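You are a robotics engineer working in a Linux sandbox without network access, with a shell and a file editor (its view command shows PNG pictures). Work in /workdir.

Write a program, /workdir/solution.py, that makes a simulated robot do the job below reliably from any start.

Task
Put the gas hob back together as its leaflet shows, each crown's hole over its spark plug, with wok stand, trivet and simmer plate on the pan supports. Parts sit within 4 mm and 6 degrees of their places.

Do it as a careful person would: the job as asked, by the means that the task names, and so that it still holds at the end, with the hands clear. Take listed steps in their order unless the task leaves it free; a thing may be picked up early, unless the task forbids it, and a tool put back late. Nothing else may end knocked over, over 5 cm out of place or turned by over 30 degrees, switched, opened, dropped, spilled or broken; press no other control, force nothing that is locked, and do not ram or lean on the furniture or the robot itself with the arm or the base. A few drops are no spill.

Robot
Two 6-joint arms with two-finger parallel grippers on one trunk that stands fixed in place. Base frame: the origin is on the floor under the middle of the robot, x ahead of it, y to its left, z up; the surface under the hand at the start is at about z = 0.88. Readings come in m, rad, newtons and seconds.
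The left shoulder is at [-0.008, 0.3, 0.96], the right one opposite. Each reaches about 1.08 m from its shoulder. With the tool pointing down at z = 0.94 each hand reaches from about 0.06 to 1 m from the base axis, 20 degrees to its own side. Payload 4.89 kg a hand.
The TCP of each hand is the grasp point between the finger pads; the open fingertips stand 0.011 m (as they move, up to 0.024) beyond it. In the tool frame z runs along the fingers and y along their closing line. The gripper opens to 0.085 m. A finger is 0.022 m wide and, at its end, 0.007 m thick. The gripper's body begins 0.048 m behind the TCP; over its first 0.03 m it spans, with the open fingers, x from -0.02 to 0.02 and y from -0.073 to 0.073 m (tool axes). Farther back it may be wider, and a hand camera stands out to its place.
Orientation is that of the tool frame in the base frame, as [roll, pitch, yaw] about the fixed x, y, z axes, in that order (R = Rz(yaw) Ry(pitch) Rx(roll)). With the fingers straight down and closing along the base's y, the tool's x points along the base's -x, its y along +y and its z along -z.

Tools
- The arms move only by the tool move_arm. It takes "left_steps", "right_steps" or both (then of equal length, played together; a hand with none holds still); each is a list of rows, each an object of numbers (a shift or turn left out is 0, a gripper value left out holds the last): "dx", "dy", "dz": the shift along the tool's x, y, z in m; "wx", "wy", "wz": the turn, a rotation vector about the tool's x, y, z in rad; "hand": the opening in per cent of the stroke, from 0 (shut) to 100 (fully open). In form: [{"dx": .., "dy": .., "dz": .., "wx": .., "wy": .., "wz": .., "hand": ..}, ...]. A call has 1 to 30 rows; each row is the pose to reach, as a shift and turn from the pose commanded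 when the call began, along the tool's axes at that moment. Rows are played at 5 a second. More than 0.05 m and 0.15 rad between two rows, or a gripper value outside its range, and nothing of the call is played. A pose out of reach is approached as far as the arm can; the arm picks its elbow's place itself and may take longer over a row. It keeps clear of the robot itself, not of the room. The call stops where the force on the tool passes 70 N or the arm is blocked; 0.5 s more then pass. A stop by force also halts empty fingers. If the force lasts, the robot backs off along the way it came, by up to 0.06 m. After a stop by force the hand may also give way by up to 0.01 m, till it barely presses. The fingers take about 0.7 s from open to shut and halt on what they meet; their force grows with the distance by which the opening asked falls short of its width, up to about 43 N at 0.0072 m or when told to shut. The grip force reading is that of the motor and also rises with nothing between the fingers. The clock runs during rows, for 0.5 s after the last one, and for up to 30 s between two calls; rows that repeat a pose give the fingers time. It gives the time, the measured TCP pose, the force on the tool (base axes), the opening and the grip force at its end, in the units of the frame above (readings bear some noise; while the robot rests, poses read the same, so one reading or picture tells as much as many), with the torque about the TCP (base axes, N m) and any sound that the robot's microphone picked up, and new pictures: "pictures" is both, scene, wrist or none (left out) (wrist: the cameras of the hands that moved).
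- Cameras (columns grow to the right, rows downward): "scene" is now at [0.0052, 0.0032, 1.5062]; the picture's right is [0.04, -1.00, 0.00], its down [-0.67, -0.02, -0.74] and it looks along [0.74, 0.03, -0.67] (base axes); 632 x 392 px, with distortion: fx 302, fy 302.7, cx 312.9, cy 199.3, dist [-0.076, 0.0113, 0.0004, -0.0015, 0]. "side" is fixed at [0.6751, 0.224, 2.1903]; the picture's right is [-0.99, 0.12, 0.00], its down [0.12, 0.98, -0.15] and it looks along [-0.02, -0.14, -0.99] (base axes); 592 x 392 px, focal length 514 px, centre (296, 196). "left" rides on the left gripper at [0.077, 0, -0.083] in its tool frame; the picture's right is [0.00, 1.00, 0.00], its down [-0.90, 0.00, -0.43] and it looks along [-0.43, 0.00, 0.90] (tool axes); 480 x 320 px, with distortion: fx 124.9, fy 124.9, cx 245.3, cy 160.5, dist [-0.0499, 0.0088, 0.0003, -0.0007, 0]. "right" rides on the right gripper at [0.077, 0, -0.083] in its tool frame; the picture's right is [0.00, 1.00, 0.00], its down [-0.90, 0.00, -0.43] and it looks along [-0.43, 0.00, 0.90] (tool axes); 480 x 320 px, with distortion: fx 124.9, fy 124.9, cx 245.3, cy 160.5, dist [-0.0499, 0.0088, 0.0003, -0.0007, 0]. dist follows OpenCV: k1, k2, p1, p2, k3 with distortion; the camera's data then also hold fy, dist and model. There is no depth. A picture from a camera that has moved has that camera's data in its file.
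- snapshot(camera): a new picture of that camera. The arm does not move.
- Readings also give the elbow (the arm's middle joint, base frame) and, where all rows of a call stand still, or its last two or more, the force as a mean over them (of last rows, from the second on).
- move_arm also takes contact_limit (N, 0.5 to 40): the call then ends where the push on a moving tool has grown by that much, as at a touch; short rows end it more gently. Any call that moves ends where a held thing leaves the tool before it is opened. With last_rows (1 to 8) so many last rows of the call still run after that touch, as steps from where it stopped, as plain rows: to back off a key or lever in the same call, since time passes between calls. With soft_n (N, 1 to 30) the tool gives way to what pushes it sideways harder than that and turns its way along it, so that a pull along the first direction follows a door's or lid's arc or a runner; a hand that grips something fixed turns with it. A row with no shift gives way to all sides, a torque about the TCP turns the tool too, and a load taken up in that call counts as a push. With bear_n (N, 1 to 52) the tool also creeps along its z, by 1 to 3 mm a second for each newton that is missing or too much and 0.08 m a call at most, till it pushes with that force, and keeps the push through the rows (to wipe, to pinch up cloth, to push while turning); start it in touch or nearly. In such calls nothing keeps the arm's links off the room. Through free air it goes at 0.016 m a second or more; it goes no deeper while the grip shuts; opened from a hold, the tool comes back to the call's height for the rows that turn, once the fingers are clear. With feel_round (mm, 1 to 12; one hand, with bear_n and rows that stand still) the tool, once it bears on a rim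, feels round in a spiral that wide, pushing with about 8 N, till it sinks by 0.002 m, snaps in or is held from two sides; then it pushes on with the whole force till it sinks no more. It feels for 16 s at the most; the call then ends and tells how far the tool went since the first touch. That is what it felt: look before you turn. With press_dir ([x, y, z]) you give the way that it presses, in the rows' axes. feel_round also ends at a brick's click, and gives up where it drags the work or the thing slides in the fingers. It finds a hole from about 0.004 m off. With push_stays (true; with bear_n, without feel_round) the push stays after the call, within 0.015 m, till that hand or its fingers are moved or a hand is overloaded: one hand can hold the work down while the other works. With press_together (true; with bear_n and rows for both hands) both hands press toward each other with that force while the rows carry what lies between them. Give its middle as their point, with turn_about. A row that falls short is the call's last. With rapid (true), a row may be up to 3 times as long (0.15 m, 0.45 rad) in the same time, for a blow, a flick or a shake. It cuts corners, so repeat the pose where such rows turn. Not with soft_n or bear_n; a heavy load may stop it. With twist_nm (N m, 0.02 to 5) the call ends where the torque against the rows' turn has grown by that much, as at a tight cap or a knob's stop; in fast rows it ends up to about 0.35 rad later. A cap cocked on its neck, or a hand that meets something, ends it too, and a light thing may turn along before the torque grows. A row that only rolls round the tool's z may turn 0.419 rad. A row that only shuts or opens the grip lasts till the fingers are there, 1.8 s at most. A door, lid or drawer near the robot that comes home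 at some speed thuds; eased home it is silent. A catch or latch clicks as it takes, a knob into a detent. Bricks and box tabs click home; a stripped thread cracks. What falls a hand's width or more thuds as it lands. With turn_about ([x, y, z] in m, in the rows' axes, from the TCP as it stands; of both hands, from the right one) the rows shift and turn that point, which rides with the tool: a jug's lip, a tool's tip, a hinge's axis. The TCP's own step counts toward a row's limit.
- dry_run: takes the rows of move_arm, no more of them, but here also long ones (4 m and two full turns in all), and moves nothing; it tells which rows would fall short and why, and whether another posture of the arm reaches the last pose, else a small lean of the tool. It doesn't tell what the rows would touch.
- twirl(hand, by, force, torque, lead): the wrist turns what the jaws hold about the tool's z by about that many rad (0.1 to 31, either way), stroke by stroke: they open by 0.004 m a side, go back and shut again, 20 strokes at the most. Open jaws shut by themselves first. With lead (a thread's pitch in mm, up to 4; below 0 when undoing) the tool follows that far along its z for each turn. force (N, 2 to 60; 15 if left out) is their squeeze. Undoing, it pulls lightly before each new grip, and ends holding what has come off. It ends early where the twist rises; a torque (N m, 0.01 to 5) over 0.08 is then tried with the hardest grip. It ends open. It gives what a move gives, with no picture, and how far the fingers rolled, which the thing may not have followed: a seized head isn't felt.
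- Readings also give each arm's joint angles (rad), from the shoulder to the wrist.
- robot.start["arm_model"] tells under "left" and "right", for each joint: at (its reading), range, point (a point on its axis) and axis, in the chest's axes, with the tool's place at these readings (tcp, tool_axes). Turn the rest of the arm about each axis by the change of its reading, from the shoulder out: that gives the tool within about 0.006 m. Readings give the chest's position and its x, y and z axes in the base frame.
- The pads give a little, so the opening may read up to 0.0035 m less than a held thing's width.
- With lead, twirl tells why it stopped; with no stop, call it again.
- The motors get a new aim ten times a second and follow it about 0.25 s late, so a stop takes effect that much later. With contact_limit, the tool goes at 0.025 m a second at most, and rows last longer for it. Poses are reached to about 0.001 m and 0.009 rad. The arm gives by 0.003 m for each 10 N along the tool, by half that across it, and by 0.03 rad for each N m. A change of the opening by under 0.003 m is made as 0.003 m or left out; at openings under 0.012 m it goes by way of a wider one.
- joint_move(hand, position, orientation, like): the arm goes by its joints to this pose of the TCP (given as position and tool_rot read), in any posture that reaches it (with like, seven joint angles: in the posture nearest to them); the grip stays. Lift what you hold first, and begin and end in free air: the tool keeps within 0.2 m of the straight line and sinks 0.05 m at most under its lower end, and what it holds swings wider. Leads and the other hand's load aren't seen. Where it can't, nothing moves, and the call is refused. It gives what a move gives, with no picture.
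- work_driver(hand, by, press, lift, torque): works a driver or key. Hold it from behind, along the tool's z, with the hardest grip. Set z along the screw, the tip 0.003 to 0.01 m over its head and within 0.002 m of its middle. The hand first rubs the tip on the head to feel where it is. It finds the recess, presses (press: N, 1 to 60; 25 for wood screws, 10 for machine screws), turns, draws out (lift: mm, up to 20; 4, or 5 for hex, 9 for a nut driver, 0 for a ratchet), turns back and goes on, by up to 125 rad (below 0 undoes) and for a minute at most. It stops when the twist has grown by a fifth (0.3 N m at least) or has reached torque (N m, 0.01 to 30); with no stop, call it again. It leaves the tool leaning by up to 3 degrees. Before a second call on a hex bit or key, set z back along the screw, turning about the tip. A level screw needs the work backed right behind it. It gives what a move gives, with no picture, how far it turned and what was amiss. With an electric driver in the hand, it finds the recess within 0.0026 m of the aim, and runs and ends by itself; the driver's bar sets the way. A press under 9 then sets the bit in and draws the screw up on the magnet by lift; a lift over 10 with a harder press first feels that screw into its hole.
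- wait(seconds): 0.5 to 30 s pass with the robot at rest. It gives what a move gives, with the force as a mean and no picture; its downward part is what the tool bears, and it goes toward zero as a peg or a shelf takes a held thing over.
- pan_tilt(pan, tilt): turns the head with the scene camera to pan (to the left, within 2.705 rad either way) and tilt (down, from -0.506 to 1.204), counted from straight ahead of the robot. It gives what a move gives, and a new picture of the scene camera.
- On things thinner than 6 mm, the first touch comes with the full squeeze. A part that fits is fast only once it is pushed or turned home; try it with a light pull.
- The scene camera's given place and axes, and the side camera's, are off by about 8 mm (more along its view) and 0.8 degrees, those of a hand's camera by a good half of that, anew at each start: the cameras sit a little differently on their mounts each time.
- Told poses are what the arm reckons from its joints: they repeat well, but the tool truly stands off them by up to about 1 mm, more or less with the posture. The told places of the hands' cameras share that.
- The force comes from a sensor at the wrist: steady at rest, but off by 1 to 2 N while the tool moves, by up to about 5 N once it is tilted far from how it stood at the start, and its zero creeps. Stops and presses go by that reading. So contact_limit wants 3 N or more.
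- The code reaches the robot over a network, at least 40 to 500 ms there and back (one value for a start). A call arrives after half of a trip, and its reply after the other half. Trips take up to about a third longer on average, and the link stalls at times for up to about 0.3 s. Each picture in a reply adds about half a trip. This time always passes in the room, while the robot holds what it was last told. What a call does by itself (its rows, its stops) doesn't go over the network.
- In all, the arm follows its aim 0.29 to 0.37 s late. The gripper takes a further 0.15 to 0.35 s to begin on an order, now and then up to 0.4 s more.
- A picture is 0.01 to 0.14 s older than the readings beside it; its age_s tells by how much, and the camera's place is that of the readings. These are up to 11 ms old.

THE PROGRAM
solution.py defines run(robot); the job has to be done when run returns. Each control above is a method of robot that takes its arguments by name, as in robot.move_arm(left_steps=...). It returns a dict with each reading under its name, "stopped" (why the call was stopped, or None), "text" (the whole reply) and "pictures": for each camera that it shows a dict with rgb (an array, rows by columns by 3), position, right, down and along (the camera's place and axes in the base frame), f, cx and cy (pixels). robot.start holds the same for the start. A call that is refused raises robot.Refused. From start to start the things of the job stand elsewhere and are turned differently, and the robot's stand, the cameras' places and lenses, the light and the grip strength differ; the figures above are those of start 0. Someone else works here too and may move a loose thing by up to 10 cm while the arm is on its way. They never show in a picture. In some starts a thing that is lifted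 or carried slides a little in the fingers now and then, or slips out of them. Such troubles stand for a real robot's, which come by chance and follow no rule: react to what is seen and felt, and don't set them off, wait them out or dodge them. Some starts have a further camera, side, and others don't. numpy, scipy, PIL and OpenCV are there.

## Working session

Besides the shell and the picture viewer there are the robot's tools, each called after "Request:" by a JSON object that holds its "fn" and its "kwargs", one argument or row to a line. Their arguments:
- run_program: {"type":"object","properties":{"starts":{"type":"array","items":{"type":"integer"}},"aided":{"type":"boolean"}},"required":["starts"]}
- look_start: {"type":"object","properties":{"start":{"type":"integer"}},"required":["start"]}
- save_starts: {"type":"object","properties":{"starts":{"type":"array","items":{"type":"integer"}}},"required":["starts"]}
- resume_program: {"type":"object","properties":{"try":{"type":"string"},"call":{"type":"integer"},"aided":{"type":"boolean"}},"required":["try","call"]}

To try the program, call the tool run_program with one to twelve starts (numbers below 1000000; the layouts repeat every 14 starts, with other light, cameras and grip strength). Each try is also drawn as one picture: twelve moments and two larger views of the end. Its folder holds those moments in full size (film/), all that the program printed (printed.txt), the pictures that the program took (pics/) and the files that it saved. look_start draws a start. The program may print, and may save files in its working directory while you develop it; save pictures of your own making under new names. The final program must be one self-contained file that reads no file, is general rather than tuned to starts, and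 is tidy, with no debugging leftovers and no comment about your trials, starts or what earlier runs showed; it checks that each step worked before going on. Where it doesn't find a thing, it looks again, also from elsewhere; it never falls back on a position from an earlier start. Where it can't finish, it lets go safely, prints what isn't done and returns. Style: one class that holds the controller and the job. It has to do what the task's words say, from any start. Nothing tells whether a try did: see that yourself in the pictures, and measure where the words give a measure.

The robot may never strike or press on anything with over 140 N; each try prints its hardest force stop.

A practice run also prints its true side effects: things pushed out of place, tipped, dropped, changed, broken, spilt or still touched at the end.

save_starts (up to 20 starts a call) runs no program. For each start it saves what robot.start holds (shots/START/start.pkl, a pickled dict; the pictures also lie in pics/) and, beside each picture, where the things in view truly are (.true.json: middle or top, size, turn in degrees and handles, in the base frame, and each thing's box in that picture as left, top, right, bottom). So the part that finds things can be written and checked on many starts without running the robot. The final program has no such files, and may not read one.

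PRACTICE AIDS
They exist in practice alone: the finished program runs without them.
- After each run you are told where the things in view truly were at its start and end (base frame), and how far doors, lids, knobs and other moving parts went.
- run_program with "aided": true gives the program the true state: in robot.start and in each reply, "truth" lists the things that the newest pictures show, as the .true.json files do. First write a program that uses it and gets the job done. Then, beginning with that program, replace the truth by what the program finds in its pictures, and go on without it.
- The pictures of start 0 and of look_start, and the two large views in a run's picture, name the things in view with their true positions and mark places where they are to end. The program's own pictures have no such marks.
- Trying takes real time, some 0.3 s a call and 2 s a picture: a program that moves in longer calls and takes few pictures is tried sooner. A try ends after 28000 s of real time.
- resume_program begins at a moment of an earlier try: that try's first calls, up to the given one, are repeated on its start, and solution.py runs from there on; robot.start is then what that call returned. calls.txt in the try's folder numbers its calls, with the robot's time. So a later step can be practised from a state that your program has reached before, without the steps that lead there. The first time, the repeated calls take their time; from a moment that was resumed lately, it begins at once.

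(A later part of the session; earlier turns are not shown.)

```bash
cd /workdir && cat src/g_cap.py src/h_supports.py src/i_job.py
```

```text
    # ------------------------------------------------------------------ the large cap

    @staticmethod
    def at_edge(part, slack):
        return not part.astray and abs(part.place[1] - GLASS[1] - part.radius - .001) < slack

    def can_upend(self, part, place):
        return self.solve('right', place + [.01, part.radius + .005, .02], rolled(12.5 * DEG), .15) is not None

    def pushes(self, part):
        """Ways to slide the cap in the V of half open fingers to the left edge of the glass, the best first.

        They end in the right arm's reach. A cap that has fallen on the hob may need narrower or higher fingers.
        """
        heights, disc = self.relief(part.name), part.radius * toward(np.linspace(0, 2 * np.pi, 60))
        ends = [np.array([x, GLASS[1] + part.radius + .001, 0]) for x in (part.place[0], *np.arange(-.17, .1, .015))]
        ends, fingers, pushes = [end for end in ends if self.can_upend(part, end)], [(.05, 0)], []
        if part.astray:
            fingers, disc = product((.05, .025), (0, .005, .009, .014)), disc + UP * max(part.place[2] + .001, .006)
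        for (opening, floor), end in product(fingers, ends):
            heading = np.arctan2(*(end - part.place)[1::-1])
            u, cloud = toward(heading), self.cloud(opening, 100)
            if floor > (part.place - part.radius * part.tilt @ u)[2] + .003:
                continue
            if floor > GLASS[2]:
                end = part.place + u * min(apart(end, part.place), .045)
            way = np.linspace(part.place - .008 * u, end, 12) * [1, 1, 0]
            back = np.sqrt(part.radius ** 2 - (opening / 2) ** 2) + .011
            tools = way - back * u + UP * (floor + .001 + tip_length(opening))
            cost = self.crowding(heights, way[:, None] + disc) + .02 * apart(end, part.place) + floor - .1 * opening
            cost += .01 * sum(np.allclose(tools[0], start, atol=.003) for start in part.tried)
            for hand, R in product(HANDS, (down(heading), down(heading + np.pi))):
                swept = tools[:, None] + cloud @ R.T
                extra = self.crowding(heights, swept) + self.crowding(heights, swept[0]) + .002 * (hand != self.hand)
                pushes.append(Record(cost=cost + extra, hand=hand, start=tools[0], stop=tools[-1], axes=R,
                                     opening=opening, end=end, back=-.004 * u))
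        return sorted(pushes, key=lambda push: push.cost)

    def push_to_edge(self, part):
        """Makes the best push that an arm can reach. From the middle of the hob, none gets past the burners."""
        for push in self.pushes(part):
            free = push.cost < .15 and part.place[1] > MEDIUM[1] - .06
            if free and all(self.reach(push.hand, p, push.axes) is not None for p in (push.start, push.stop)):
                break
        else:
            raise RuntimeError(f'no arm can get the {part.name} to the edge of the glass')
        self.note('push', push.hand, push.cost * 1e3, push.opening, push.start * 1e3, push.end * 1e3)
        hand = push.hand
        self.use(hand)
        self.travel(hand, push.start + .02 * UP, push.axes, push.opening)
        part.tried.append(push.start)
        self.descend(hand, push.start)
        if self.touch(hand, push.stop, 6, .005) and apart(self.pose(hand)[0], push.stop) > .004:
            self.touch(hand, push.stop, 6, .005)
        part.place, part.sightings = push.end + at(self.pose(hand)[0] - push.stop, 0), []
        self.move(hand, self.pose(hand)[0] + push.back + .02 * UP)

    def upend(self, hand, part):
        """Tips the cap up against the edge of the glass with one fingertip, and pinches it by its faces."""
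        opening, across, R = part.hold.opening, 2 * part.radius, rolled(12.5 * DEG)
        tip = np.array([0, opening / 2, tip_length(opening)])
        start = part.place + [0, part.radius + .004, 0] - R @ tip
        self.travel(hand, start + .02 * UP, R, opening)
        self.move(hand, start + .008 * UP, R)
        if not self.touch(hand, start - .005 * UP, 3) or self.pose(hand)[0][2] > start[2] + .003:
            raise RuntimeError(f'the counter beside the {part.name} is not free')
        if not self.touch(hand, self.pose(hand)[0] - [0, .014, 0]):
            raise RuntimeError(f'the {part.name} is not at the edge of the glass')
        pivot = self.pose(hand)[0] + R @ tip - [0, across, 0]
        self.move(hand, self.pose(hand)[0] - [0, .0028, 0], R, step=.002)
        slopes = np.linspace(0, 100 * DEG, 51)
        turns = np.array([rolled(a) for a in np.interp(slopes, [15 * DEG, 95 * DEG], [12.5 * DEG, -40 * DEG])])
        rays = np.c_[0 * slopes, np.cos(slopes), np.sin(slopes)]
        points = pivot + (across - .0028 - .001 * rays[:, 2:]) * rays - turns @ tip
        for piece, step in ((slice(4), .002), (slice(3, None), .005)):
            self.follow(hand, points[piece], Rotation.from_matrix(turns[piece]), step=step, turn=.04, pressing=True)
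        self.slip_off(hand, points[-1] + .006 * UP, turns[-1])
        R, length = rolled(-13 * DEG), across - .025 + tip_length(.005)
        self.move(hand, pivot + [0, .0025, 0] - length * R[:, 2], R, step=.005, turn=.08)
        self.grip(hand, 0)
        self.held, self.way = part, Record(offset=np.array([0, 0, -.052]), axes=np.eye(3))
        rolls = np.linspace(-13, 50, 22) * DEG
        turns = Rotation.from_matrix([rolled(a) for a in rolls])
        lift = np.interp(rolls, [-13 * DEG, 15 * DEG, 50 * DEG], [0, .004, .035])
        self.follow(hand, pivot + [0, .0025, 0] + np.outer(lift, UP) - turns.apply([0, 0, length]), turns,
                    step=.02, turn=.1, pressing=True)

    def lay(self, hand, part):
        """Rests the far rim of the pinched cap on its crown, and draws the lower finger out from under it."""
        R, opening = rolled(65 * DEG), .02
        p = part.goal - [0, .035, 0] - R @ [0, .0025, .1017]
        disc = part.radius * toward(np.linspace(0, 2 * np.pi, 24))[:, [0, 2, 1]] + [0, 0, .052]
        self.travel(hand, p + .025 * UP, R, load=disc, turn=.1)
        self.move(hand, p + .015 * UP, R, step=.01)
        self.touch(hand, p - .012 * UP, 3)
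        self.held, part.place, part.astray = None, part.goal + [0, .018, 0], True
        self.grip(hand, opening)
        tips = part.goal + np.array([(0, .047, .016), (0, .056, .008), (0, .064, .002), (0, .078, 0)])
        for tip in tips:
            self.slip_off(hand, tip - R @ [0, opening / 2, tip_length(opening)], R)
        self.rise(hand, .12)

    def nudge(self, hand, part):
        """Centres a cap that lies on its crown by pushing it from all sides, till no push ends early."""
        R, sides = down(0, 10 * DEG), list(toward(np.array([90, 180, -90, 0]) * DEG))
        for u in islice(sides, 8):
            end = part.goal + u * (part.radius + .0116) - (tip_length(0) - .006) * R[:, 2]
            start = end + u * (.012 + max(u @ (part.place - part.goal), 0))
            self.travel(hand, start + .018 * UP, R, 0)
            if self.touch(hand, start, 3, .003):
                raise RuntimeError(f'the {part.name} is not where it was seen')
            self.touch(hand, end)
            self.note('nudge', apart(self.pose(hand)[0], end) * 1e3)
            if apart(self.pose(hand)[0], end) > .0025:
                sides.append(u)
            self.move(hand, start, R)

    def drag(self, hand, part):
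        """Centres the cap inside the wok ring by bearing on it with the shut fingers."""
        top = part.place + UP * (part.height + tip_length(0))
        p, R = self.hover(hand, [(top, down(a * DEG)) for a in range(-180, 180, 30)], 0, above=.01)
        self.touch(hand, p - .008 * UP, 3)
        self.move(hand, self.pose(hand)[0] + at(part.goal - part.place, 0), R, step=.001, bear_n=4)
        self.rise(hand, .09)

    def carry_large_cap(self, part, view=None):
        """The cap is wider than the fingers open, so it has to be stood on its rim to be gripped."""
        if self.held is None:
            view = view or self.locate(self.hand_for(part.place), part)
            if not (self.at_edge(part, .004) and self.can_upend(part, part.place)):
                self.push_to_edge(part)
                view = None
            if view is None or view.hand != 'right':
                self.use('right')
                self.locate('right', part)
            if not self.at_edge(part, .006):
                raise RuntimeError(f'the {part.name} is not at the edge of the glass')
            self.upend('right', part)
        self.lay('right', part)
        self.nudge('right', part)
        self.inspect(part)

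    # ------------------------------------------------------------------ the pan supports

    @staticmethod
    def frame_pairs():
        """Points on and beside the bars of a support's frame, in its own axes."""
        bars = [((x, y, 0), (side, 0, 0)) for x in (-FRAME[0], CROSSBAR)
                for y in np.linspace(-.12, .12, 13) for side in (1, -1)]
        bars += [((x, y, 0), (0, side, 0)) for y in (-FRAME[1], FRAME[1])
                 for x in np.linspace(-.19, .15, 15) for side in (1, -1)]
        points, outward = np.array(bars).transpose(1, 0, 2)
        return np.vstack([points + .003 * outward, points + .008 * outward])

    def fit_leaning(self, views, y):
        """The match, the middle of the top bar and the lean of a support that stands near y."""
        pairs = self.frame_pairs() + [FRAME[0], 0, 0]

        def tops(trials):
            return np.c_[trials[:, :2], .008 + 2 * FRAME[0] * np.cos(trials[:, 2])]

        def scores(trials):
            turns = Rotation.from_euler('yz', trials[:, 2:] + [np.pi / 2, 0]).as_matrix()
            points = tops(trials)[:, None] + pairs @ turns.transpose(0, 2, 1)
            return self.contrast(views, points, np.ones(len(pairs) // 2))

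        spans = np.arange(.28, .4, .007), y + np.arange(-.1, .1, .004), LEAN + np.array([-6, 0, 6]) * DEG, [0]
        trials = np.array(list(product(*spans)))
        best, steps = trials[scores(trials).argmax()], np.array(list(product((0, -1, 1), repeat=4)))
        for size in np.repeat([.003, .0015, .0007], 5):
            trials = best + size * steps * [1, 1, 4, 6]
            best = trials[scores(trials).argmax()]
        return scores(best[None])[0], tops(best[None])[0], best[2]

    def swing_path(self, hand, support, top, lean):
        """The tool's path that lets a support down like a lid; its top bar rolls between the pads."""
        slope = np.linspace(np.pi / 2 + lean, 3 * DEG, 41)
        rays = np.c_[-np.cos(slope), 0 * slope, np.sin(slope)]
        low = np.maximum(np.cos(slope), 0)[:, None]
        steer = np.clip(support.goal[1] - top[1], -.012, .012)
        bars = top - .39 * rays[0] + (.39 + .012 * low) * rays + low * [0, steer, .008]
        leans = np.interp(slope, [5 * DEG, 62 * DEG], [0, 83 * DEG])
        x, y, _ = top - self.to_hob(hand, self.arms[hand].points[0], np.eye(3))[0]
        for handle, side in product(support.handles, (-1, 1)):
            headings = np.interp(slope, [75 * DEG, 95 * DEG], [0, .8 * np.arctan2(y + handle, x)])
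            turns = np.array([down(*angles) @ spin(side * np.pi / 2) for angles in zip(headings, leans)])
            points = bars + [0, handle, 0] - .008 * turns[:, :, 2]
            if all(self.solve(hand, p, R, .12) is not None for p, R in zip(points[::5], turns[::5])):
                return points, turns
        raise RuntimeError(f'the {hand} arm cannot swing the {support.name}')

    def find_leaning(self, hand, support):
        """Looks for the support at the wall behind the hob; gives its top bar and its lean, or None."""
        y = support.goal[1]
        points, turns = self.swing_path(hand, support, np.array([.335, y - .01, .39]), LEAN)
        self.travel(hand, np.array([0, y, .24]), turns[26], .04)
        for shift in (0, .05, -.05):
            stations = np.array([(.14, 0, .35), (.2, 0, .4)]) + [0, points[0, 1] + shift, 0]
            if shift == 0 or all(self.solve(hand, p, turns[0], .1) is not None for p in stations):
                score, top, lean = self.fit_leaning([self.look(hand, p, turns[0]) for p in stations], y)
                self.note('leaning', score, top * 1e3, lean / DEG)
                if score > .38:
                    return top, lean
        self.move(hand, np.array([0, y, .24]), turns[26])
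        return None

    def lower_support(self, hand, support, top, lean):
        """Takes a leaning support by its top bar and lays it down on the hob."""
        points, turns = self.swing_path(hand, support, top, lean)
        self.move(hand, points[0] - .04 * turns[0][:, 2], turns[0])
        self.touch(hand, points[0], step=.005)
        if not .007 < self.grip(hand, 0) < .015:
            self.grip(hand, .04)
            self.move(hand, points[0] - .1 * turns[0][:, 2], turns[0], step=.02)
            raise RuntimeError(f'the fingers missed the {support.name}')
        hinge = top[0] - 2 * FRAME[0] * np.sin(lean)
        support.place = np.array([hinge - FRAME[0] - .004, (top[1] + support.goal[1]) / 2, 0])
        self.follow(hand, points, Rotation.from_matrix(turns), step=.02, turn=.07)
        self.touch(hand, at(points[-1], .01), 18)
        self.grip(hand, .022)
        self.rise(hand, .1, .02)

    def pinch(self, hand, support, point, heading):
        """Shuts the fingers on a bar of a lying support; the hand gives way, and so measures where it lies."""
        for shift in (0, .025, -.025):
            R = down(heading * DEG + support.goal_angle)
            across = R[:, 1]
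            p = support.place + spin(support.goal_angle) @ point + tip_length(.009) * UP
            poses = [(p + shift * across, R), (p + shift * across, spin(np.pi) @ R)]
            start, R = self.hover(hand, poses, .04, above=.06 - point[2])
            blocked = self.touch(hand, start, 5, .005) and self.pose(hand)[0][2] > start[2] + .004
            if not blocked:
                self.play(hand, [self.pose(hand)] * 8, 0, soft_n=2)
                if .005 < self.width(hand) < .012:
                    support.place = support.place + across * (across @ (self.pose(hand)[0] - p))
                    self.note('pinch', support.place * 1e3, rotvec(R.T @ self.pose(hand)[1]) / DEG)
                    return R
                self.grip(hand, .03)
        raise RuntimeError(f'the fingers do not find the {support.name}')

    def align_support(self, hand, support, goal, anyway=False):
        """Feels where a lying support is and tells whether that is the goal; if not, lifts it there."""
        felt = False
        with suppress(RuntimeError):
            self.pinch(hand, support, *support.pinches[0])
            self.grip(hand, .03)
            felt = True
        R = self.pinch(hand, support, *support.pinches[1])
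        there = felt and not anyway and apart(support.place, goal) < .0018
        if not there:
            p = self.pose(hand)[0]
            q = at(goal + spin(support.goal_angle) @ support.pinches[1][0], p[2])
            self.move(hand, p + .012 * UP, R, step=.003)
            self.move(hand, q + .012 * UP, R, step=.003, pressing=True)
            self.touch(hand, q - .01 * UP, 12)
            support.place = goal
        self.grip(hand, .03)
        self.rise(hand, .1, .02)
        return there

    def lies_flat(self, hand, support):
        """Feels whether the support stands on the glass, and not partly on its neighbour or on a knob."""
        top = support.place + support.probe + tip_length(0) * UP
        self.hover(hand, [(top, down(a * DEG)) for a in (90, -90)], 0, above=.015)
        self.touch(hand, top - .005 * UP, 3)
        excess = self.pose(hand)[0][2] - top[2]
        self.note('flat', excess * 1e3)
        self.rise(hand, .1, .02)
        return excess < .0025

    def fit_support(self, support):
        """Lays the support down if it leans at the wall, else feels for it on the hob, and brings it to its place.

        While its neighbour has yet to come down, it is kept a little farther out.
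        """
        self.use('right')
        leaning = (support.place is None or support.failures) and self.find_leaning('right', support)
        if leaning:
            self.lower_support('right', support, *leaning)
        elif support.place is None:
            support.place = support.goal + [.012, 0, 0]
        outward = np.array([0, np.sign(support.goal[1]), 0])
        if any(other.place is None for other in self.supports):
            self.align_support('right', support, support.goal + .006 * outward)
            return
        goal = support.goal
        for _ in range(4):
            if self.align_support('right', support, goal):
                support.done = self.lies_flat('right', support)
                if support.done:
                    return
                goal = support.goal + [.001, 0, 0] + .001 * outward
                self.align_support('right', support, goal, anyway=True)
        raise RuntimeError(f'the {support.name} does not stay in its place')

    # ------------------------------------------------------------------ the job

    def prepare(self):
        """Finds the hob, the parts and what else stands on the counter."""
        self.find_hob()
        self.use('left' if self.solve('left', np.array([0, .45, .1]), down(0), .1) is not None else 'right')
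        self.rise(self.hand, .29)
        views = self.survey(self.hand, self.parts.values())
        self.map_obstacles(self.surveyed + views)

    def recover(self):
        """After a step has failed: sets down what is still held, notes what fell, and gets the hand clear."""
        hand, part = self.hand, self.held
        if part is not None and self.holds(hand, part):
            self.rise(hand, min(self.pose(hand)[0][2] + .02, .13), .006)
            if part.name in LARGE_CAP:
                return
            self.put(part, self.way, self.stopovers(part)[0] if part.astray else part.place.copy(), 0.)
        elif part is not None:
            p, R = self.arms[hand].behind
            self.held, part.place, part.astray = None, grounded(p - R @ self.way.axes.T @ self.way.offset), True
            for other in self.parts.values():
                if other.done and (other.name in ACCESSORIES) == (part.name in ACCESSORIES):
                    other.shaken |= apart(other.place, part.place) < other.radius + part.radius + .05
        p, R = self.pose(hand)
        self.move(hand, p, R, min(self.width(hand) + .007, STROKE))
        self.slip_off(hand, at(p, max(p[2], min(p[2] + .03, .13))), R)

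    def attempt(self, step, thing):
        """Runs a step on a part or a support, and makes ready for another go if it fails."""
        try:
            return step(thing)
        except self.troubles as trouble:
            self.note('TROUBLE', trouble)
            thing.failures += 1
            if thing.failures > 11:
                raise
            print(f'Setback with the {thing.name} at {self.reply["time"]:.0f} s: {trouble}')
            for crown in self.parts.values():
                near = apart(self.pose(self.hand)[0], crown.goal) < .15
                crown.shaken |= near and crown.name == vars(thing).get('covers')
        try:
            self.recover()
        except self.troubles as trouble:
            self.note('TROUBLE2', trouble)
            self.recover()

    def next_step(self):
        """What is to be done next and with which thing; None when all is in place."""
        if self.held:
            return self.carry_large_cap, self.held
        parts = self.parts.values()
        covered = [part.covers for part in parts if part.place is not None and apart(part.place, part.goal) < .03]
        for part in parts:
            if part.astray:
                return self.rescue, part
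        for part in parts:
            if part.shaken and part.name not in covered:
                return self.inspect, part
        for step, names in ((self.carry, CROWNS), (self.carry, CAPS), (self.carry_large_cap, LARGE_CAP),
                            (self.fit_support, SUPPORTS), (self.carry, ACCESSORIES)):
            waiting = [thing for thing in (*parts, *self.supports) if thing.name in names and not thing.done]
            if waiting and step == self.carry:
                ready = [part for part in waiting if not part.after or self.parts[part.after].done]
                costs = [self.plan(part).cost + .002 * part.failures + .05 * part.height for part in ready]
                return step, ready[np.argmin(costs)]
            if waiting:
                return step, min(waiting, key=lambda thing: thing.place is not None)
        return None

    def work(self):
        """Takes one step after another, and at the end looks once more at what lies on the supports."""
        self.prepare()
        for review in ((), ACCESSORIES):
            for name in review:
                self.parts[name].shaken = True
            for step, thing in iter(self.next_step, None):
                self.attempt(step, thing)

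    def withdraw(self, hand):
        """Sets down what is still held on whatever lies under it, and takes the hand away."""
        part, self.held = self.held, None
        if part is not None:
            with suppress(*self.troubles):
                self.touch(hand, at(self.pose(hand)[0], 0))
            self.grip(hand, part.hold.release)
        with suppress(*self.troubles):
            self.rise(hand, .2, .02)
            self.park(hand)

    def run(self):
        """Does the job; whatever happens, it ends with empty hands clear of the hob."""
        try:
            self.work()
        except Exception as trouble:
            print('Giving up:', trouble)
            with suppress(Exception):
                self.recover()
        self.withdraw(self.hand)
        undone = [thing.name for thing in (*self.parts.values(), *self.supports) if not thing.done]
        print('Not in place: ' + ', '.join(undone) if undone else 'The hob is back together.')


def run(robot):
    HobJob(robot).run()
```

```bash
cd /workdir && cat runs/069_start1047/printed.txt; echo; cat runs/069_start1059/printed.txt; cat rebuild.py; cat t92.py; cat sheet.py
```

```text
Setback with the wok crown at 111 s: the wok crown is not in the fingers
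Setback with the wok crown at 524 s: the wok crown is not in the fingers
Setback with the wok crown at 571 s: something is in the way of the fingers
Setback with the wok crown at 590 s: something is in the way of the fingers
Setback with the wok crown at 608 s: something is in the way of the fingers
Setback with the wok crown at 625 s: something is in the way of the fingers
Setback with the wok cap at 738 s: the wok cap is not in the fingers
Setback with the wok cap at 772 s: the wok cap is not in the fingers
Setback with the wok cap at 803 s: the wok cap is not in the fingers
Setback with the wok cap at 997 s: the wok cap is not in the fingers
Setback with the wok cap at 1058 s: the wok cap is not in the fingers
Setback with the wok cap at 1137 s: no arm can get at the wok cap
Setback with the wok cap at 1156 s: no arm can get at the wok cap
Setback with the wok cap at 1187 s: the wok cap is not in the fingers
Setback with the wok cap at 1262 s: the wok cap is not in the fingers
Setback with the wok cap at 1286 s: no way leads the left arm there
Setback with the wok cap at 1364 s: no arm can get at the wok cap
Giving up: no arm can get at the wok cap
Not in place: large cap, medium cap, small cap, wok cap, trivet, simmer plate, wok stand, left pan support, right pan support

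Setback with the medium crown at 116 s: something is in the way of the fingers
Setback with the medium crown at 302 s: no arm can get at the medium crown
Setback with the medium crown at 306 s: no arm can get at the medium crown
Setback with the medium crown at 311 s: no arm can get at the medium crown
Setback with the medium crown at 315 s: no arm can get at the medium crown
Setback with the medium crown at 319 s: no arm can get at the medium crown
Setback with the medium crown at 322 s: no arm can get at the medium crown
Setback with the medium crown at 327 s: no arm can get at the medium crown
Setback with the medium crown at 331 s: no arm can get at the medium crown
Setback with the medium crown at 335 s: no arm can get at the medium crown
Setback with the medium crown at 339 s: no arm can get at the medium crown
Giving up: no arm can get at the medium crown
Not in place: wok ring, large cap, medium cap, small cap, wok cap, medium crown, trivet, simmer plate, wok stand, left pan support, right pan support
"views of an earlier unaided try, from its pictures"
from dev import *
import mock, json, glob
from PIL import Image
def pic(J,f,width=.085):
    h=f.split('_')[-1][:-4]; c=json.load(open(f[:-3]+'json')); c['rgb']=np.array(Image.open(f).convert('RGB')); keep=J.reply
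    A=Rotation.from_matrix(np.column_stack([c[k] for k in('right','down','along')])).as_matrix(); R=A@CAMERA_AXES.T
    J.reply={'pictures':{h:c},h+'_position':np.array(c['position'])-R@CAMERA_AT,h+'_tool_rot':Rotation.from_matrix(R).as_euler('xyz'),h+'_grip_width':width}
    v=J.view(h); J.reply=keep; return v
def files(run,start): return [f for f in sorted(glob.glob(f'/workdir/runs/{run}_start{start}/pics/*.png')) if not f.split('/')[-1].startswith('000')]
if __name__=='__main__':
    run,start=sys.argv[1:3]; J=HobJob(mock.Bot(int(start))); mock.frame(J,int(start)%14)
    for f in files(run,start)[int(sys.argv[3]):int(sys.argv[4])]:
        v=pic(J,f); print(f.split('/')[-1],np.round(J.camera(v)[0]*1e3))
from rebuild import *
def state():
    J=HobJob(mock.Bot(1045)); mock.frame(J,9); F=files('064',1045); V=[pic(J,f) for f in F[:13]]
    J.fit_glass('right',V[:7]); J.hand='right'
    for a in J.arms.values(): a.calibrated=True
    for P in J.parts.values(): P.place,P.angle=J.search(P,V[7:],(-.45,.3),(.28,.8))[1:]
    J.map_obstacles(V)
    for k in (*CROWNS,'small cap','medium cap','wok ring'): P=J.parts[k]; P.place,P.done=P.goal,True
    P=J.parts['wok cap']; v=pic(J,F[-1]); s,P.place,_=J.fit(P,[v],np.array([-.142,.755,0])); print(s,P.place)
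    return J,P,V,v
if __name__=='__main__':
    J,P,V,v=state(); H=J.relief(P.name)
    img=cv2.applyColorMap(np.clip(H/.2*255,0,255).astype('uint8'),cv2.COLORMAP_TURBO); c=((P.place[:2]-MAP_LOW)/MAP_PITCH).astype(int)
    cv2.circle(img,(int(c[1]),int(c[0])),int(P.radius/MAP_PITCH),(255,255,255),1); img=img[::-1,::-1]
    img=cv2.resize(img,None,fx=640/img.shape[0],fy=640/img.shape[0],interpolation=cv2.INTER_NEAREST)
    side=np.vstack([v.rgb[...,::-1],pic(J,files('064',1045)[-2]).rgb[...,::-1]]).astype('uint8')
    cv2.imwrite('sheet.png',np.hstack([img,side]))
    cloud=J.cloud(P.hold.opening,300)
    C=[(J.crowding(H,P.place+p+cloud@R.T),k) for k,(c,p,R) in enumerate(P.hold.poses)]
    for c,k in sorted(C)[:5]: _,p,R=P.hold.poses[k]; print(round(c,3),k,[J.reach(h,P.place+p,R) is not None for h in HANDS])
    print(MAP_LOW,MAP_HIGH,MAP_PITCH,SURVEY,TALL); print(J.plan(P).cost)
"sheet.py RUN START n0 count [crop] : the program's pictures from a number on"
import sys,glob,json,numpy as np
from PIL import Image,ImageDraw
D=glob.glob(f'/workdir/runs/{sys.argv[1]}_start{sys.argv[2]}')[0]; n0,cnt=map(int,sys.argv[3:5]); crop=len(sys.argv)>5
F=[f for f in sorted(glob.glob(D+'/pics/*.png')) if n0<=int(f.split('/')[-1].split('_')[0])][:cnt]
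w,h,c0=(360,360,4) if crop else (480,320,3)
im=Image.new('RGB',(w*c0,h*((len(F)+c0-1)//c0)))
for k,f in enumerate(F):
    n=int(f.split('/')[-1].split('_')[0]); x=Image.open(f).convert('RGB')
    x=x.crop((135,10,355,230)).resize((w,h),Image.BICUBIC) if crop else x.resize((w,h))
    x=Image.fromarray(((np.array(x)/255.)**.6*255).astype('uint8')); c=json.load(open(f[:-3]+'json'))
    ImageDraw.Draw(x).text((4,4),f"{n} {np.round(c['position'],3)}",fill=(255,0,0)); im.paste(x,(w*(k%c0),h*(k//c0)))
im.save('/workdir/sheet.png')
```

View /workdir/runs/069_start1059/film.png

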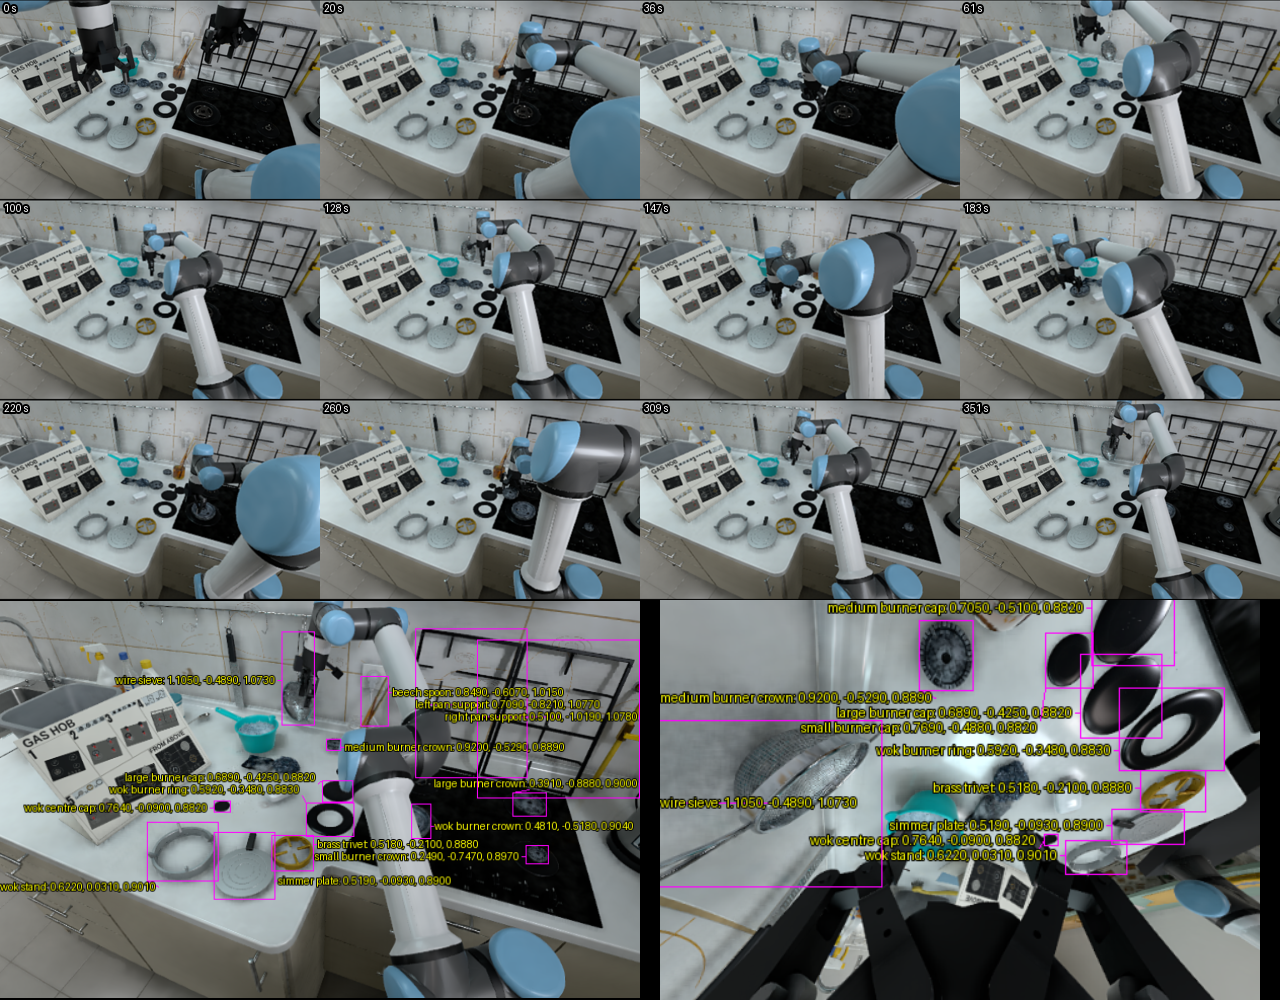

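View /workdir/runs/069_start1047/film.png

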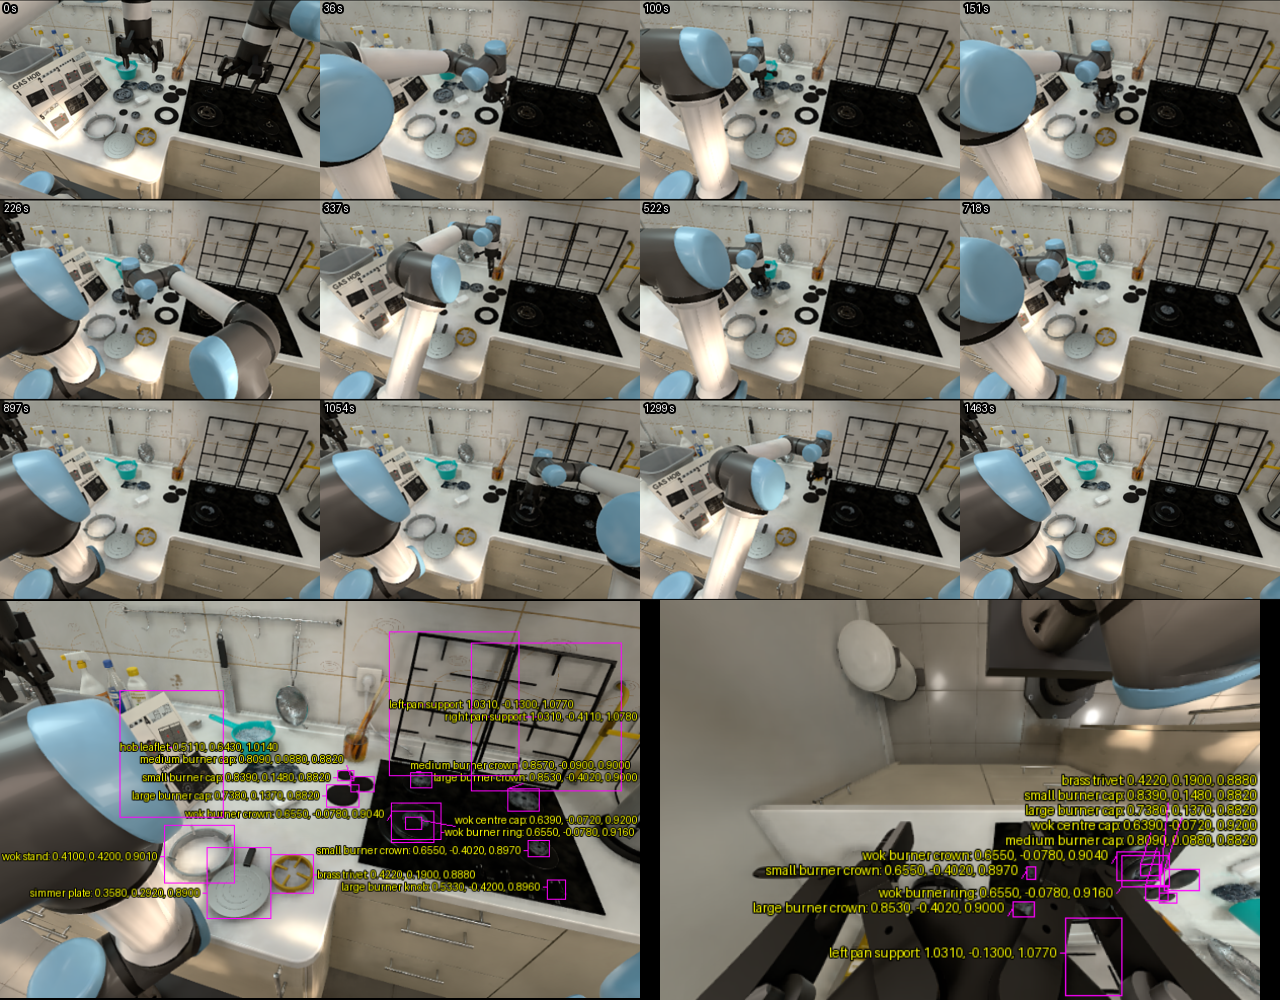

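```bash
cd /workdir && python rebuild.py 069 1059 0 200; head -5 runs/069_start1059/calls.txt | cut -c1-300; awk '{print}' runs/069_start1059/calls.txt | cut -c1-150 | sed -n 25,60p
```

```text
009_right.png [-153.  279.  261.]
011_right.png [-233.  220.  171.]
012_right.png [-233.  240.  171.]
014_right.png [-83. 130. 302.]
015_right.png [-204.  200.  242.]
017_right.png [-164.  241.  171.]
018_right.png [-133.  251.  222.]
021_right.png [-129.  420.  402.]
023_right.png [-329.  421.  401.]
024_right.png [-329.  650.  402.]
026_right.png [-100.  680.  400.]
029_right.png [129. 621. 403.]
032_right.png [151. 421. 400.]
036_right.png [191. 488. 136.]
041_right.png [163. 561. 138.]
050_right.png [-159.  499.  136.]
053_right.png [-143.  424.  144.]
068_right.png [ -75. -162.  144.]
069_right.png [-64. 672. 158.]
071_right.png [-22. 605. 148.]
084_right.png [-74. 162. 171.]
087_right.png [ 70. 484. 136.]
092_right.png [ 47. 537. 145.]
099_right.png [ 46. 537. 133.]
114_right.png [ 126. -160.  147.]
117_right.png [191. 489. 137.]
120_right.png [215. 467. 155.]
1 5.5 s move_arm
2 8.4 s move_arm
3 10.0 s move_arm
4 12.4 s move_arm
5 15.3 s move_arm
25 100.0 s move_arm
26 103.1 s move_arm
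27 109.5 s move_arm
28 111.0 s move_arm
29 112.4 s move_arm
30 114.2 s move_arm
31 115.5 s move_arm
32 117.1 s move_arm
33 119.7 s move_arm
34 127.8 s move_arm
35 130.9 s move_arm
36 138.3 s move_arm
37 139.7 s move_arm
38 140.9 s move_arm
39 142.7 s move_arm
40 144.7 s move_arm
41 146.8 s move_arm
42 153.8 s move_arm
43 159.4 s move_arm
44 160.5 s move_arm
45 162.5 s move_arm
46 165.9 s move_arm
47 167.9 s move_arm
48 170.2 s move_arm
49 172.9 s move_arm
50 183.4 s move_arm
51 188.1 s move_arm
52 189.4 s move_arm
53 191.0 s move_arm
54 193.9 s move_arm
55 196.8 s move_arm
56 203.1 s move_arm
57 208.6 s move_arm
58 209.8 s move_arm
59 212.9 s move_arm
60 215.1 s move_arm
```

```bash
cd /workdir && cat dev.py devjob.py mock.py stackjob.py devrun.py
```

```text
import sys; sys.path.insert(0,'/workdir')
import pickle, numpy as np, copy, hob, glob, cv2
from hob import *
from lib import save
import os
for _f in "abc":
    if os.getcwd()=="/workdir" and os.path.exists(f"v/{_f}.png"): os.remove(f"v/{_f}.png")
np.set_printoptions(precision=4,suppress=True,linewidth=170)
def pack(v):
    d=dict(vars(v)); d['rgb']=v.rgb.astype(np.uint8); d['free']=v.free>0; d.pop('gray'); d.pop('tone',0); d.pop('dim',0); return d
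def unpack(d):
    v=Record(**d); v.rgb=v.rgb.astype(np.float32); v.gray=v.rgb.mean(2); v.free=v.free.astype(np.float32); v.dim=np.sqrt(cv2.GaussianBlur(v.gray,(0,0),.6)/255); v.tone=(v.rgb/(.9*np.percentile(v.rgb,90,axis=(0,1)))).min(2).astype(np.float32); return v
def load(run,start='*',cls=None,keep=lambda k:True):
    import lib
    f=glob.glob(f'/workdir/runs/{run:03d}_start{start}')[0]; D=pickle.load(open(f+'/data.pkl','rb')); J=(cls or hob.HobJob)(Record(start=lib.start(0),Refused=KeyError)); J.arms=D['arms']; [vars(a).setdefault('beyond',[]) for a in J.arms.values()]; J.start=int(f.split('start')[-1])
    J.V={k:unpack(v) for k,v in D['views'].items() if keep(k)}; D['views']=None; J.D=D; return J
def truthH(J,t,hand='right'):
    return J.to_hob(hand,np.array(t['centre'],float),np.eye(3))[0],np.radians(t.get('yaw',0))-J.arms[hand].yaw
TN={'wok ring':'wok burner ring','wok cap':'wok centre cap','trivet':'brass trivet','left support':'left pan support','right support':'right pan support'}
def tn(n): return TN.get(n) or (n.replace(' ',' burner ') if 'crown' in n or n.endswith('cap') else n)
from dev import *
import inspect, traceback, warnings, time
warnings.simplefilter('ignore')
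def f(v,k=1e3,d=1): return '('+' '.join(f'{x*k:.{d}f}' for x in v)+')'
class D(HobJob):
    cap=1750
    def __init__(s,robot):
        super().__init__(robot); s.V={}; s.T={}; s.cur=None; s.L=open('log.txt','w',buffering=1); s.t0=time.time()
    def where(s):
        return '/'.join([x.function for x in inspect.stack(0) if x.filename.endswith('hob.py') and x.function not in('play','follow','move','fit_all','carry','run','<listcomp>','look_down','work','attempt','hover','carry_large_cap','fit_support')][::-1][-3:])
    def tr(s,name,hand=None):
        t={t['name']:t for t in s.reply.get('truth',[]) if 'size' in t}.get(tn(name))
        if not t: return '-'
        c=s.K(t['centre']); y=t['yaw']-np.degrees(s.kyaw)
        return f"{f(c)} y{y:.0f} t{t['tilt']}"
    def K(s,c):
        if not hasattr(s,'kyaw'):
            import lib; s.n=int(os.getcwd().split('start')[-1])%14; s.KR,s.Kt=lib.toK(s.n); s.kyaw=np.arctan2(s.KR[1,0],s.KR[0,0])
        return s.KR.T@(np.array(c)-s.Kt)-[.7305,-.39,.88]
    def note(s,*a):
        txt=' '.join(f(x,1) if isinstance(x,np.ndarray) else f'{x:.2f}' if isinstance(x,(float,np.floating)) else str(x) for x in a)
        s.L.write(f"{s.reply['time']:.0f} ## {txt} | {s.tr(s.cur) if s.cur else ''}\n")
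    def play(s,hand,poses,width=None,pressing=False,**o):
        if time.time()-s.t0>240+4*s.reply['time']: raise KeyboardInterrupt
        r=super().play(hand,poses,width,pressing,**o); p,R=s.pose(hand)
        s.L.write(f"{s.reply['time']:.0f} {hand[0]} {s.where()} {f(p)} dz{(p[2]-poses[-1][0][2])*1e3:.1f} w{s.width(hand)*1e3:.1f} F{f(s.wrench(hand)[0],1,0)} {s.tr(s.cur) if s.cur else ''} {'FEEL '+s.reply['text'].split(chr(10))[0][:90] if 'feel_round' in o else ''}{'TOUCH' if r and 'changed by' in r else r or ''}{' SHORT' if not r and np.linalg.norm(p-poses[-1][0])>.006 else ''}\n")
        return r
    def view(s,name):
        v=super().view(name); v.truth={t['name']:t for t in s.reply.get('truth',[]) if 'size' in t}; v.time=s.reply['time']; s.V[f"{len(s.V):03d} {s.cur} {s.where()}"]=pack(v); return v
    def attempt(s,step,part):
        if s.reply['time']>s.cap: raise KeyboardInterrupt
        s.cur=part.name; s.note('CARRY',part.name,part.place*1e3 if part.place is not None else ''); r=super().attempt(step,part); s.dump(); return r
    def take(s,part,w):
        s.note('take',w.hand,'cost',w.cost*1e3,'lean',np.degrees(np.arccos(min(1,-w.axes[2,2]))),'seen',part.place*1e3,part.angle/DEG,'to',w.goal*1e3,w.turn/DEG); return super().take(part,w)
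    def search_astray(s,part,views,middle):
        r=super().search_astray(part,views,middle); t=views[0].truth.get(tn(part.name))
        s.H=getattr(s,'H',[]); s.H.append(dict(name=part.name,keys=[k for k in s.V][-len(views):],middle=middle,truth=t,state={k:(p.place,p.done) for k,p in s.parts.items()},sup=[x.done for x in s.supports])); pickle.dump(s.H,open('hunts.pkl','wb'))
        return r
    def fit_glass(s,h,V):
        e=super().fit_glass(h,V); a=s.arms[h]; s.note('cal',h,len(V),e,s.K(a.origin)*1e3,(a.yaw-s.kyaw)/DEG); return e
    def dump(s):
        s.note('real',time.time()-s.t0,time.process_time()); pickle.dump(dict(arms=s.arms,views=s.V,heights=s.heights),open('data.pkl','wb'))
def go(robot,body,cls=D):
    J=cls(robot)
    try: body(J)
    except KeyboardInterrupt: print('CAP',[t.name for t in (*J.parts.values(),*J.supports) if not t.done])
    except Exception: print(traceback.format_exc()[-700:])
    finally: J.dump()
def quick(J,hand):
    "skip the survey: places from the saved truth"
    import t13
    J.find_hob(); J.K([0,0,0]); O=t13.setup(J.n); J.heights=O.heights
    for k,P in J.parts.items(): P.place,P.angle=O.parts[k].place,O.parts[k].angle
    J.use(hand)
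"""kinematic stand-in: checks reach, row limits, link heights"""
from dev import *
import lib
class Bot:
    class Refused(Exception): pass
    def __init__(s,n): s.start=lib.start(n%14); s.r=dict(s.start); s.J=HobJob(s); s.n=0; s.t=0; s.low=9; s.log=[]
    def move_arm(s,**kw):
        h='left' if 'left_steps' in kw else 'right'; J=s.J; J.reply=s.r; p0,R0=J.pose(h); rows=kw[h+'_steps']; assert 1<=len(rows)<=30
        pp,Rp=p0,R0; s.r=r=dict(s.r); q0=J.joints(h)
        for x in rows:
            p=p0+R0@[x.get(k,0) for k in('dx','dy','dz')]; R=R0@rot([x.get(k,0) for k in('wx','wy','wz')])
            assert np.linalg.norm(p-pp)<.0501 and np.linalg.norm(rotvec(Rp.T@R))<.1501,('row',np.linalg.norm(p-pp),np.linalg.norm(rotvec(Rp.T@R)))
            q=J.solve(h,p,R)
            if q is None: print('  UNREACH',h,p,R[:,2]); q=q0
            if abs(q-q0).max()>.6: print('  JUMP',h,p,q-q0)
            q0=q; pp,Rp=p,R; s.log.append((h,p,R,q))
            if 'hand' in x: r[h+'_grip_width']=x['hand']*.00085
        pb,Rb=J.to_base(h,p,R); r[h+'_position']=pb; r[h+'_tool_rot']=Rotation.from_matrix(Rb).as_euler('xyz'); r[h+'_joint angles']=np.insert(q,2,0)
        r['stopped']=None; s.n+=1; s.t+=len(rows)*.2+.8; r['time']=s.t; return r
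def frame(J,n):
    R,t=lib.toK(n)
    for a in J.arms.values(): a.origin=R@[.7305,-.39,.88]+t; a.yaw=np.arctan2(R[1,0],R[0,0])
"harness: 1036 = the wok cap has just touched down; 1045 = the wok cap lies far off"
from devjob import *
import mock
class T(D):
    def tr(s,name,hand=None): return ' | '.join(D.tr(s,k) for k in('wok crown','wok ring','wok cap'))+f" Fz{s.reply['right_ft_force'][2]:.2f}"
def body(J):
    J.K([0,0,0]); mock.frame(J,J.n); J.cur='wok cap'; P=J.parts['wok cap']; h='right'; J.arms[h].aim=J.pose(h)
    if J.n==0:
        P.place=P.goal; J.held=P
        J.rub_in(h,J.pose(h)[0][2]-.0012); J.held=None
        J.come_loose(h,P,0.); J.let_go(h,P); J.move(h,J.pose(h)[0]+.03*UP,pictures='wrist')
    else:
        S=pickle.load(open('/workdir/state1045.pkl','rb')); a=J.arms[h]; a.mount,a.origin,a.yaw=S['cal']; a.calibrated=True; J.heights=S['heights']
        for k,(p,an,d) in S['parts'].items(): Q=J.parts[k]; Q.place,Q.angle,Q.done=(Q.goal if d else p),an,d
        for step,thing in iter(J.next_step,None):
            if thing.name=='large cap': break
            J.attempt(step,thing)
def run(robot): go(robot,body,T)
import sys,os; sys.path.insert(0,'/workdir')
from devjob import *
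class T(D):
    slow=0
    def play(s,hand,poses,width=None,pressing=False,**o):
        t,u=time.time(),s.reply['time']; r=super().play(hand,poses,width,pressing,**o)
        k=(time.time()-t)/(s.reply['time']-u)
        if k>6: s.L.write(f"{s.reply['time']:.0f} ## RATE {k:.1f}\n")
        s.slow=s.slow+1 if k>10 else 0
        if s.slow>3: raise KeyboardInterrupt
        return r
def run(robot): go(robot,lambda J:J.run(),T)
```

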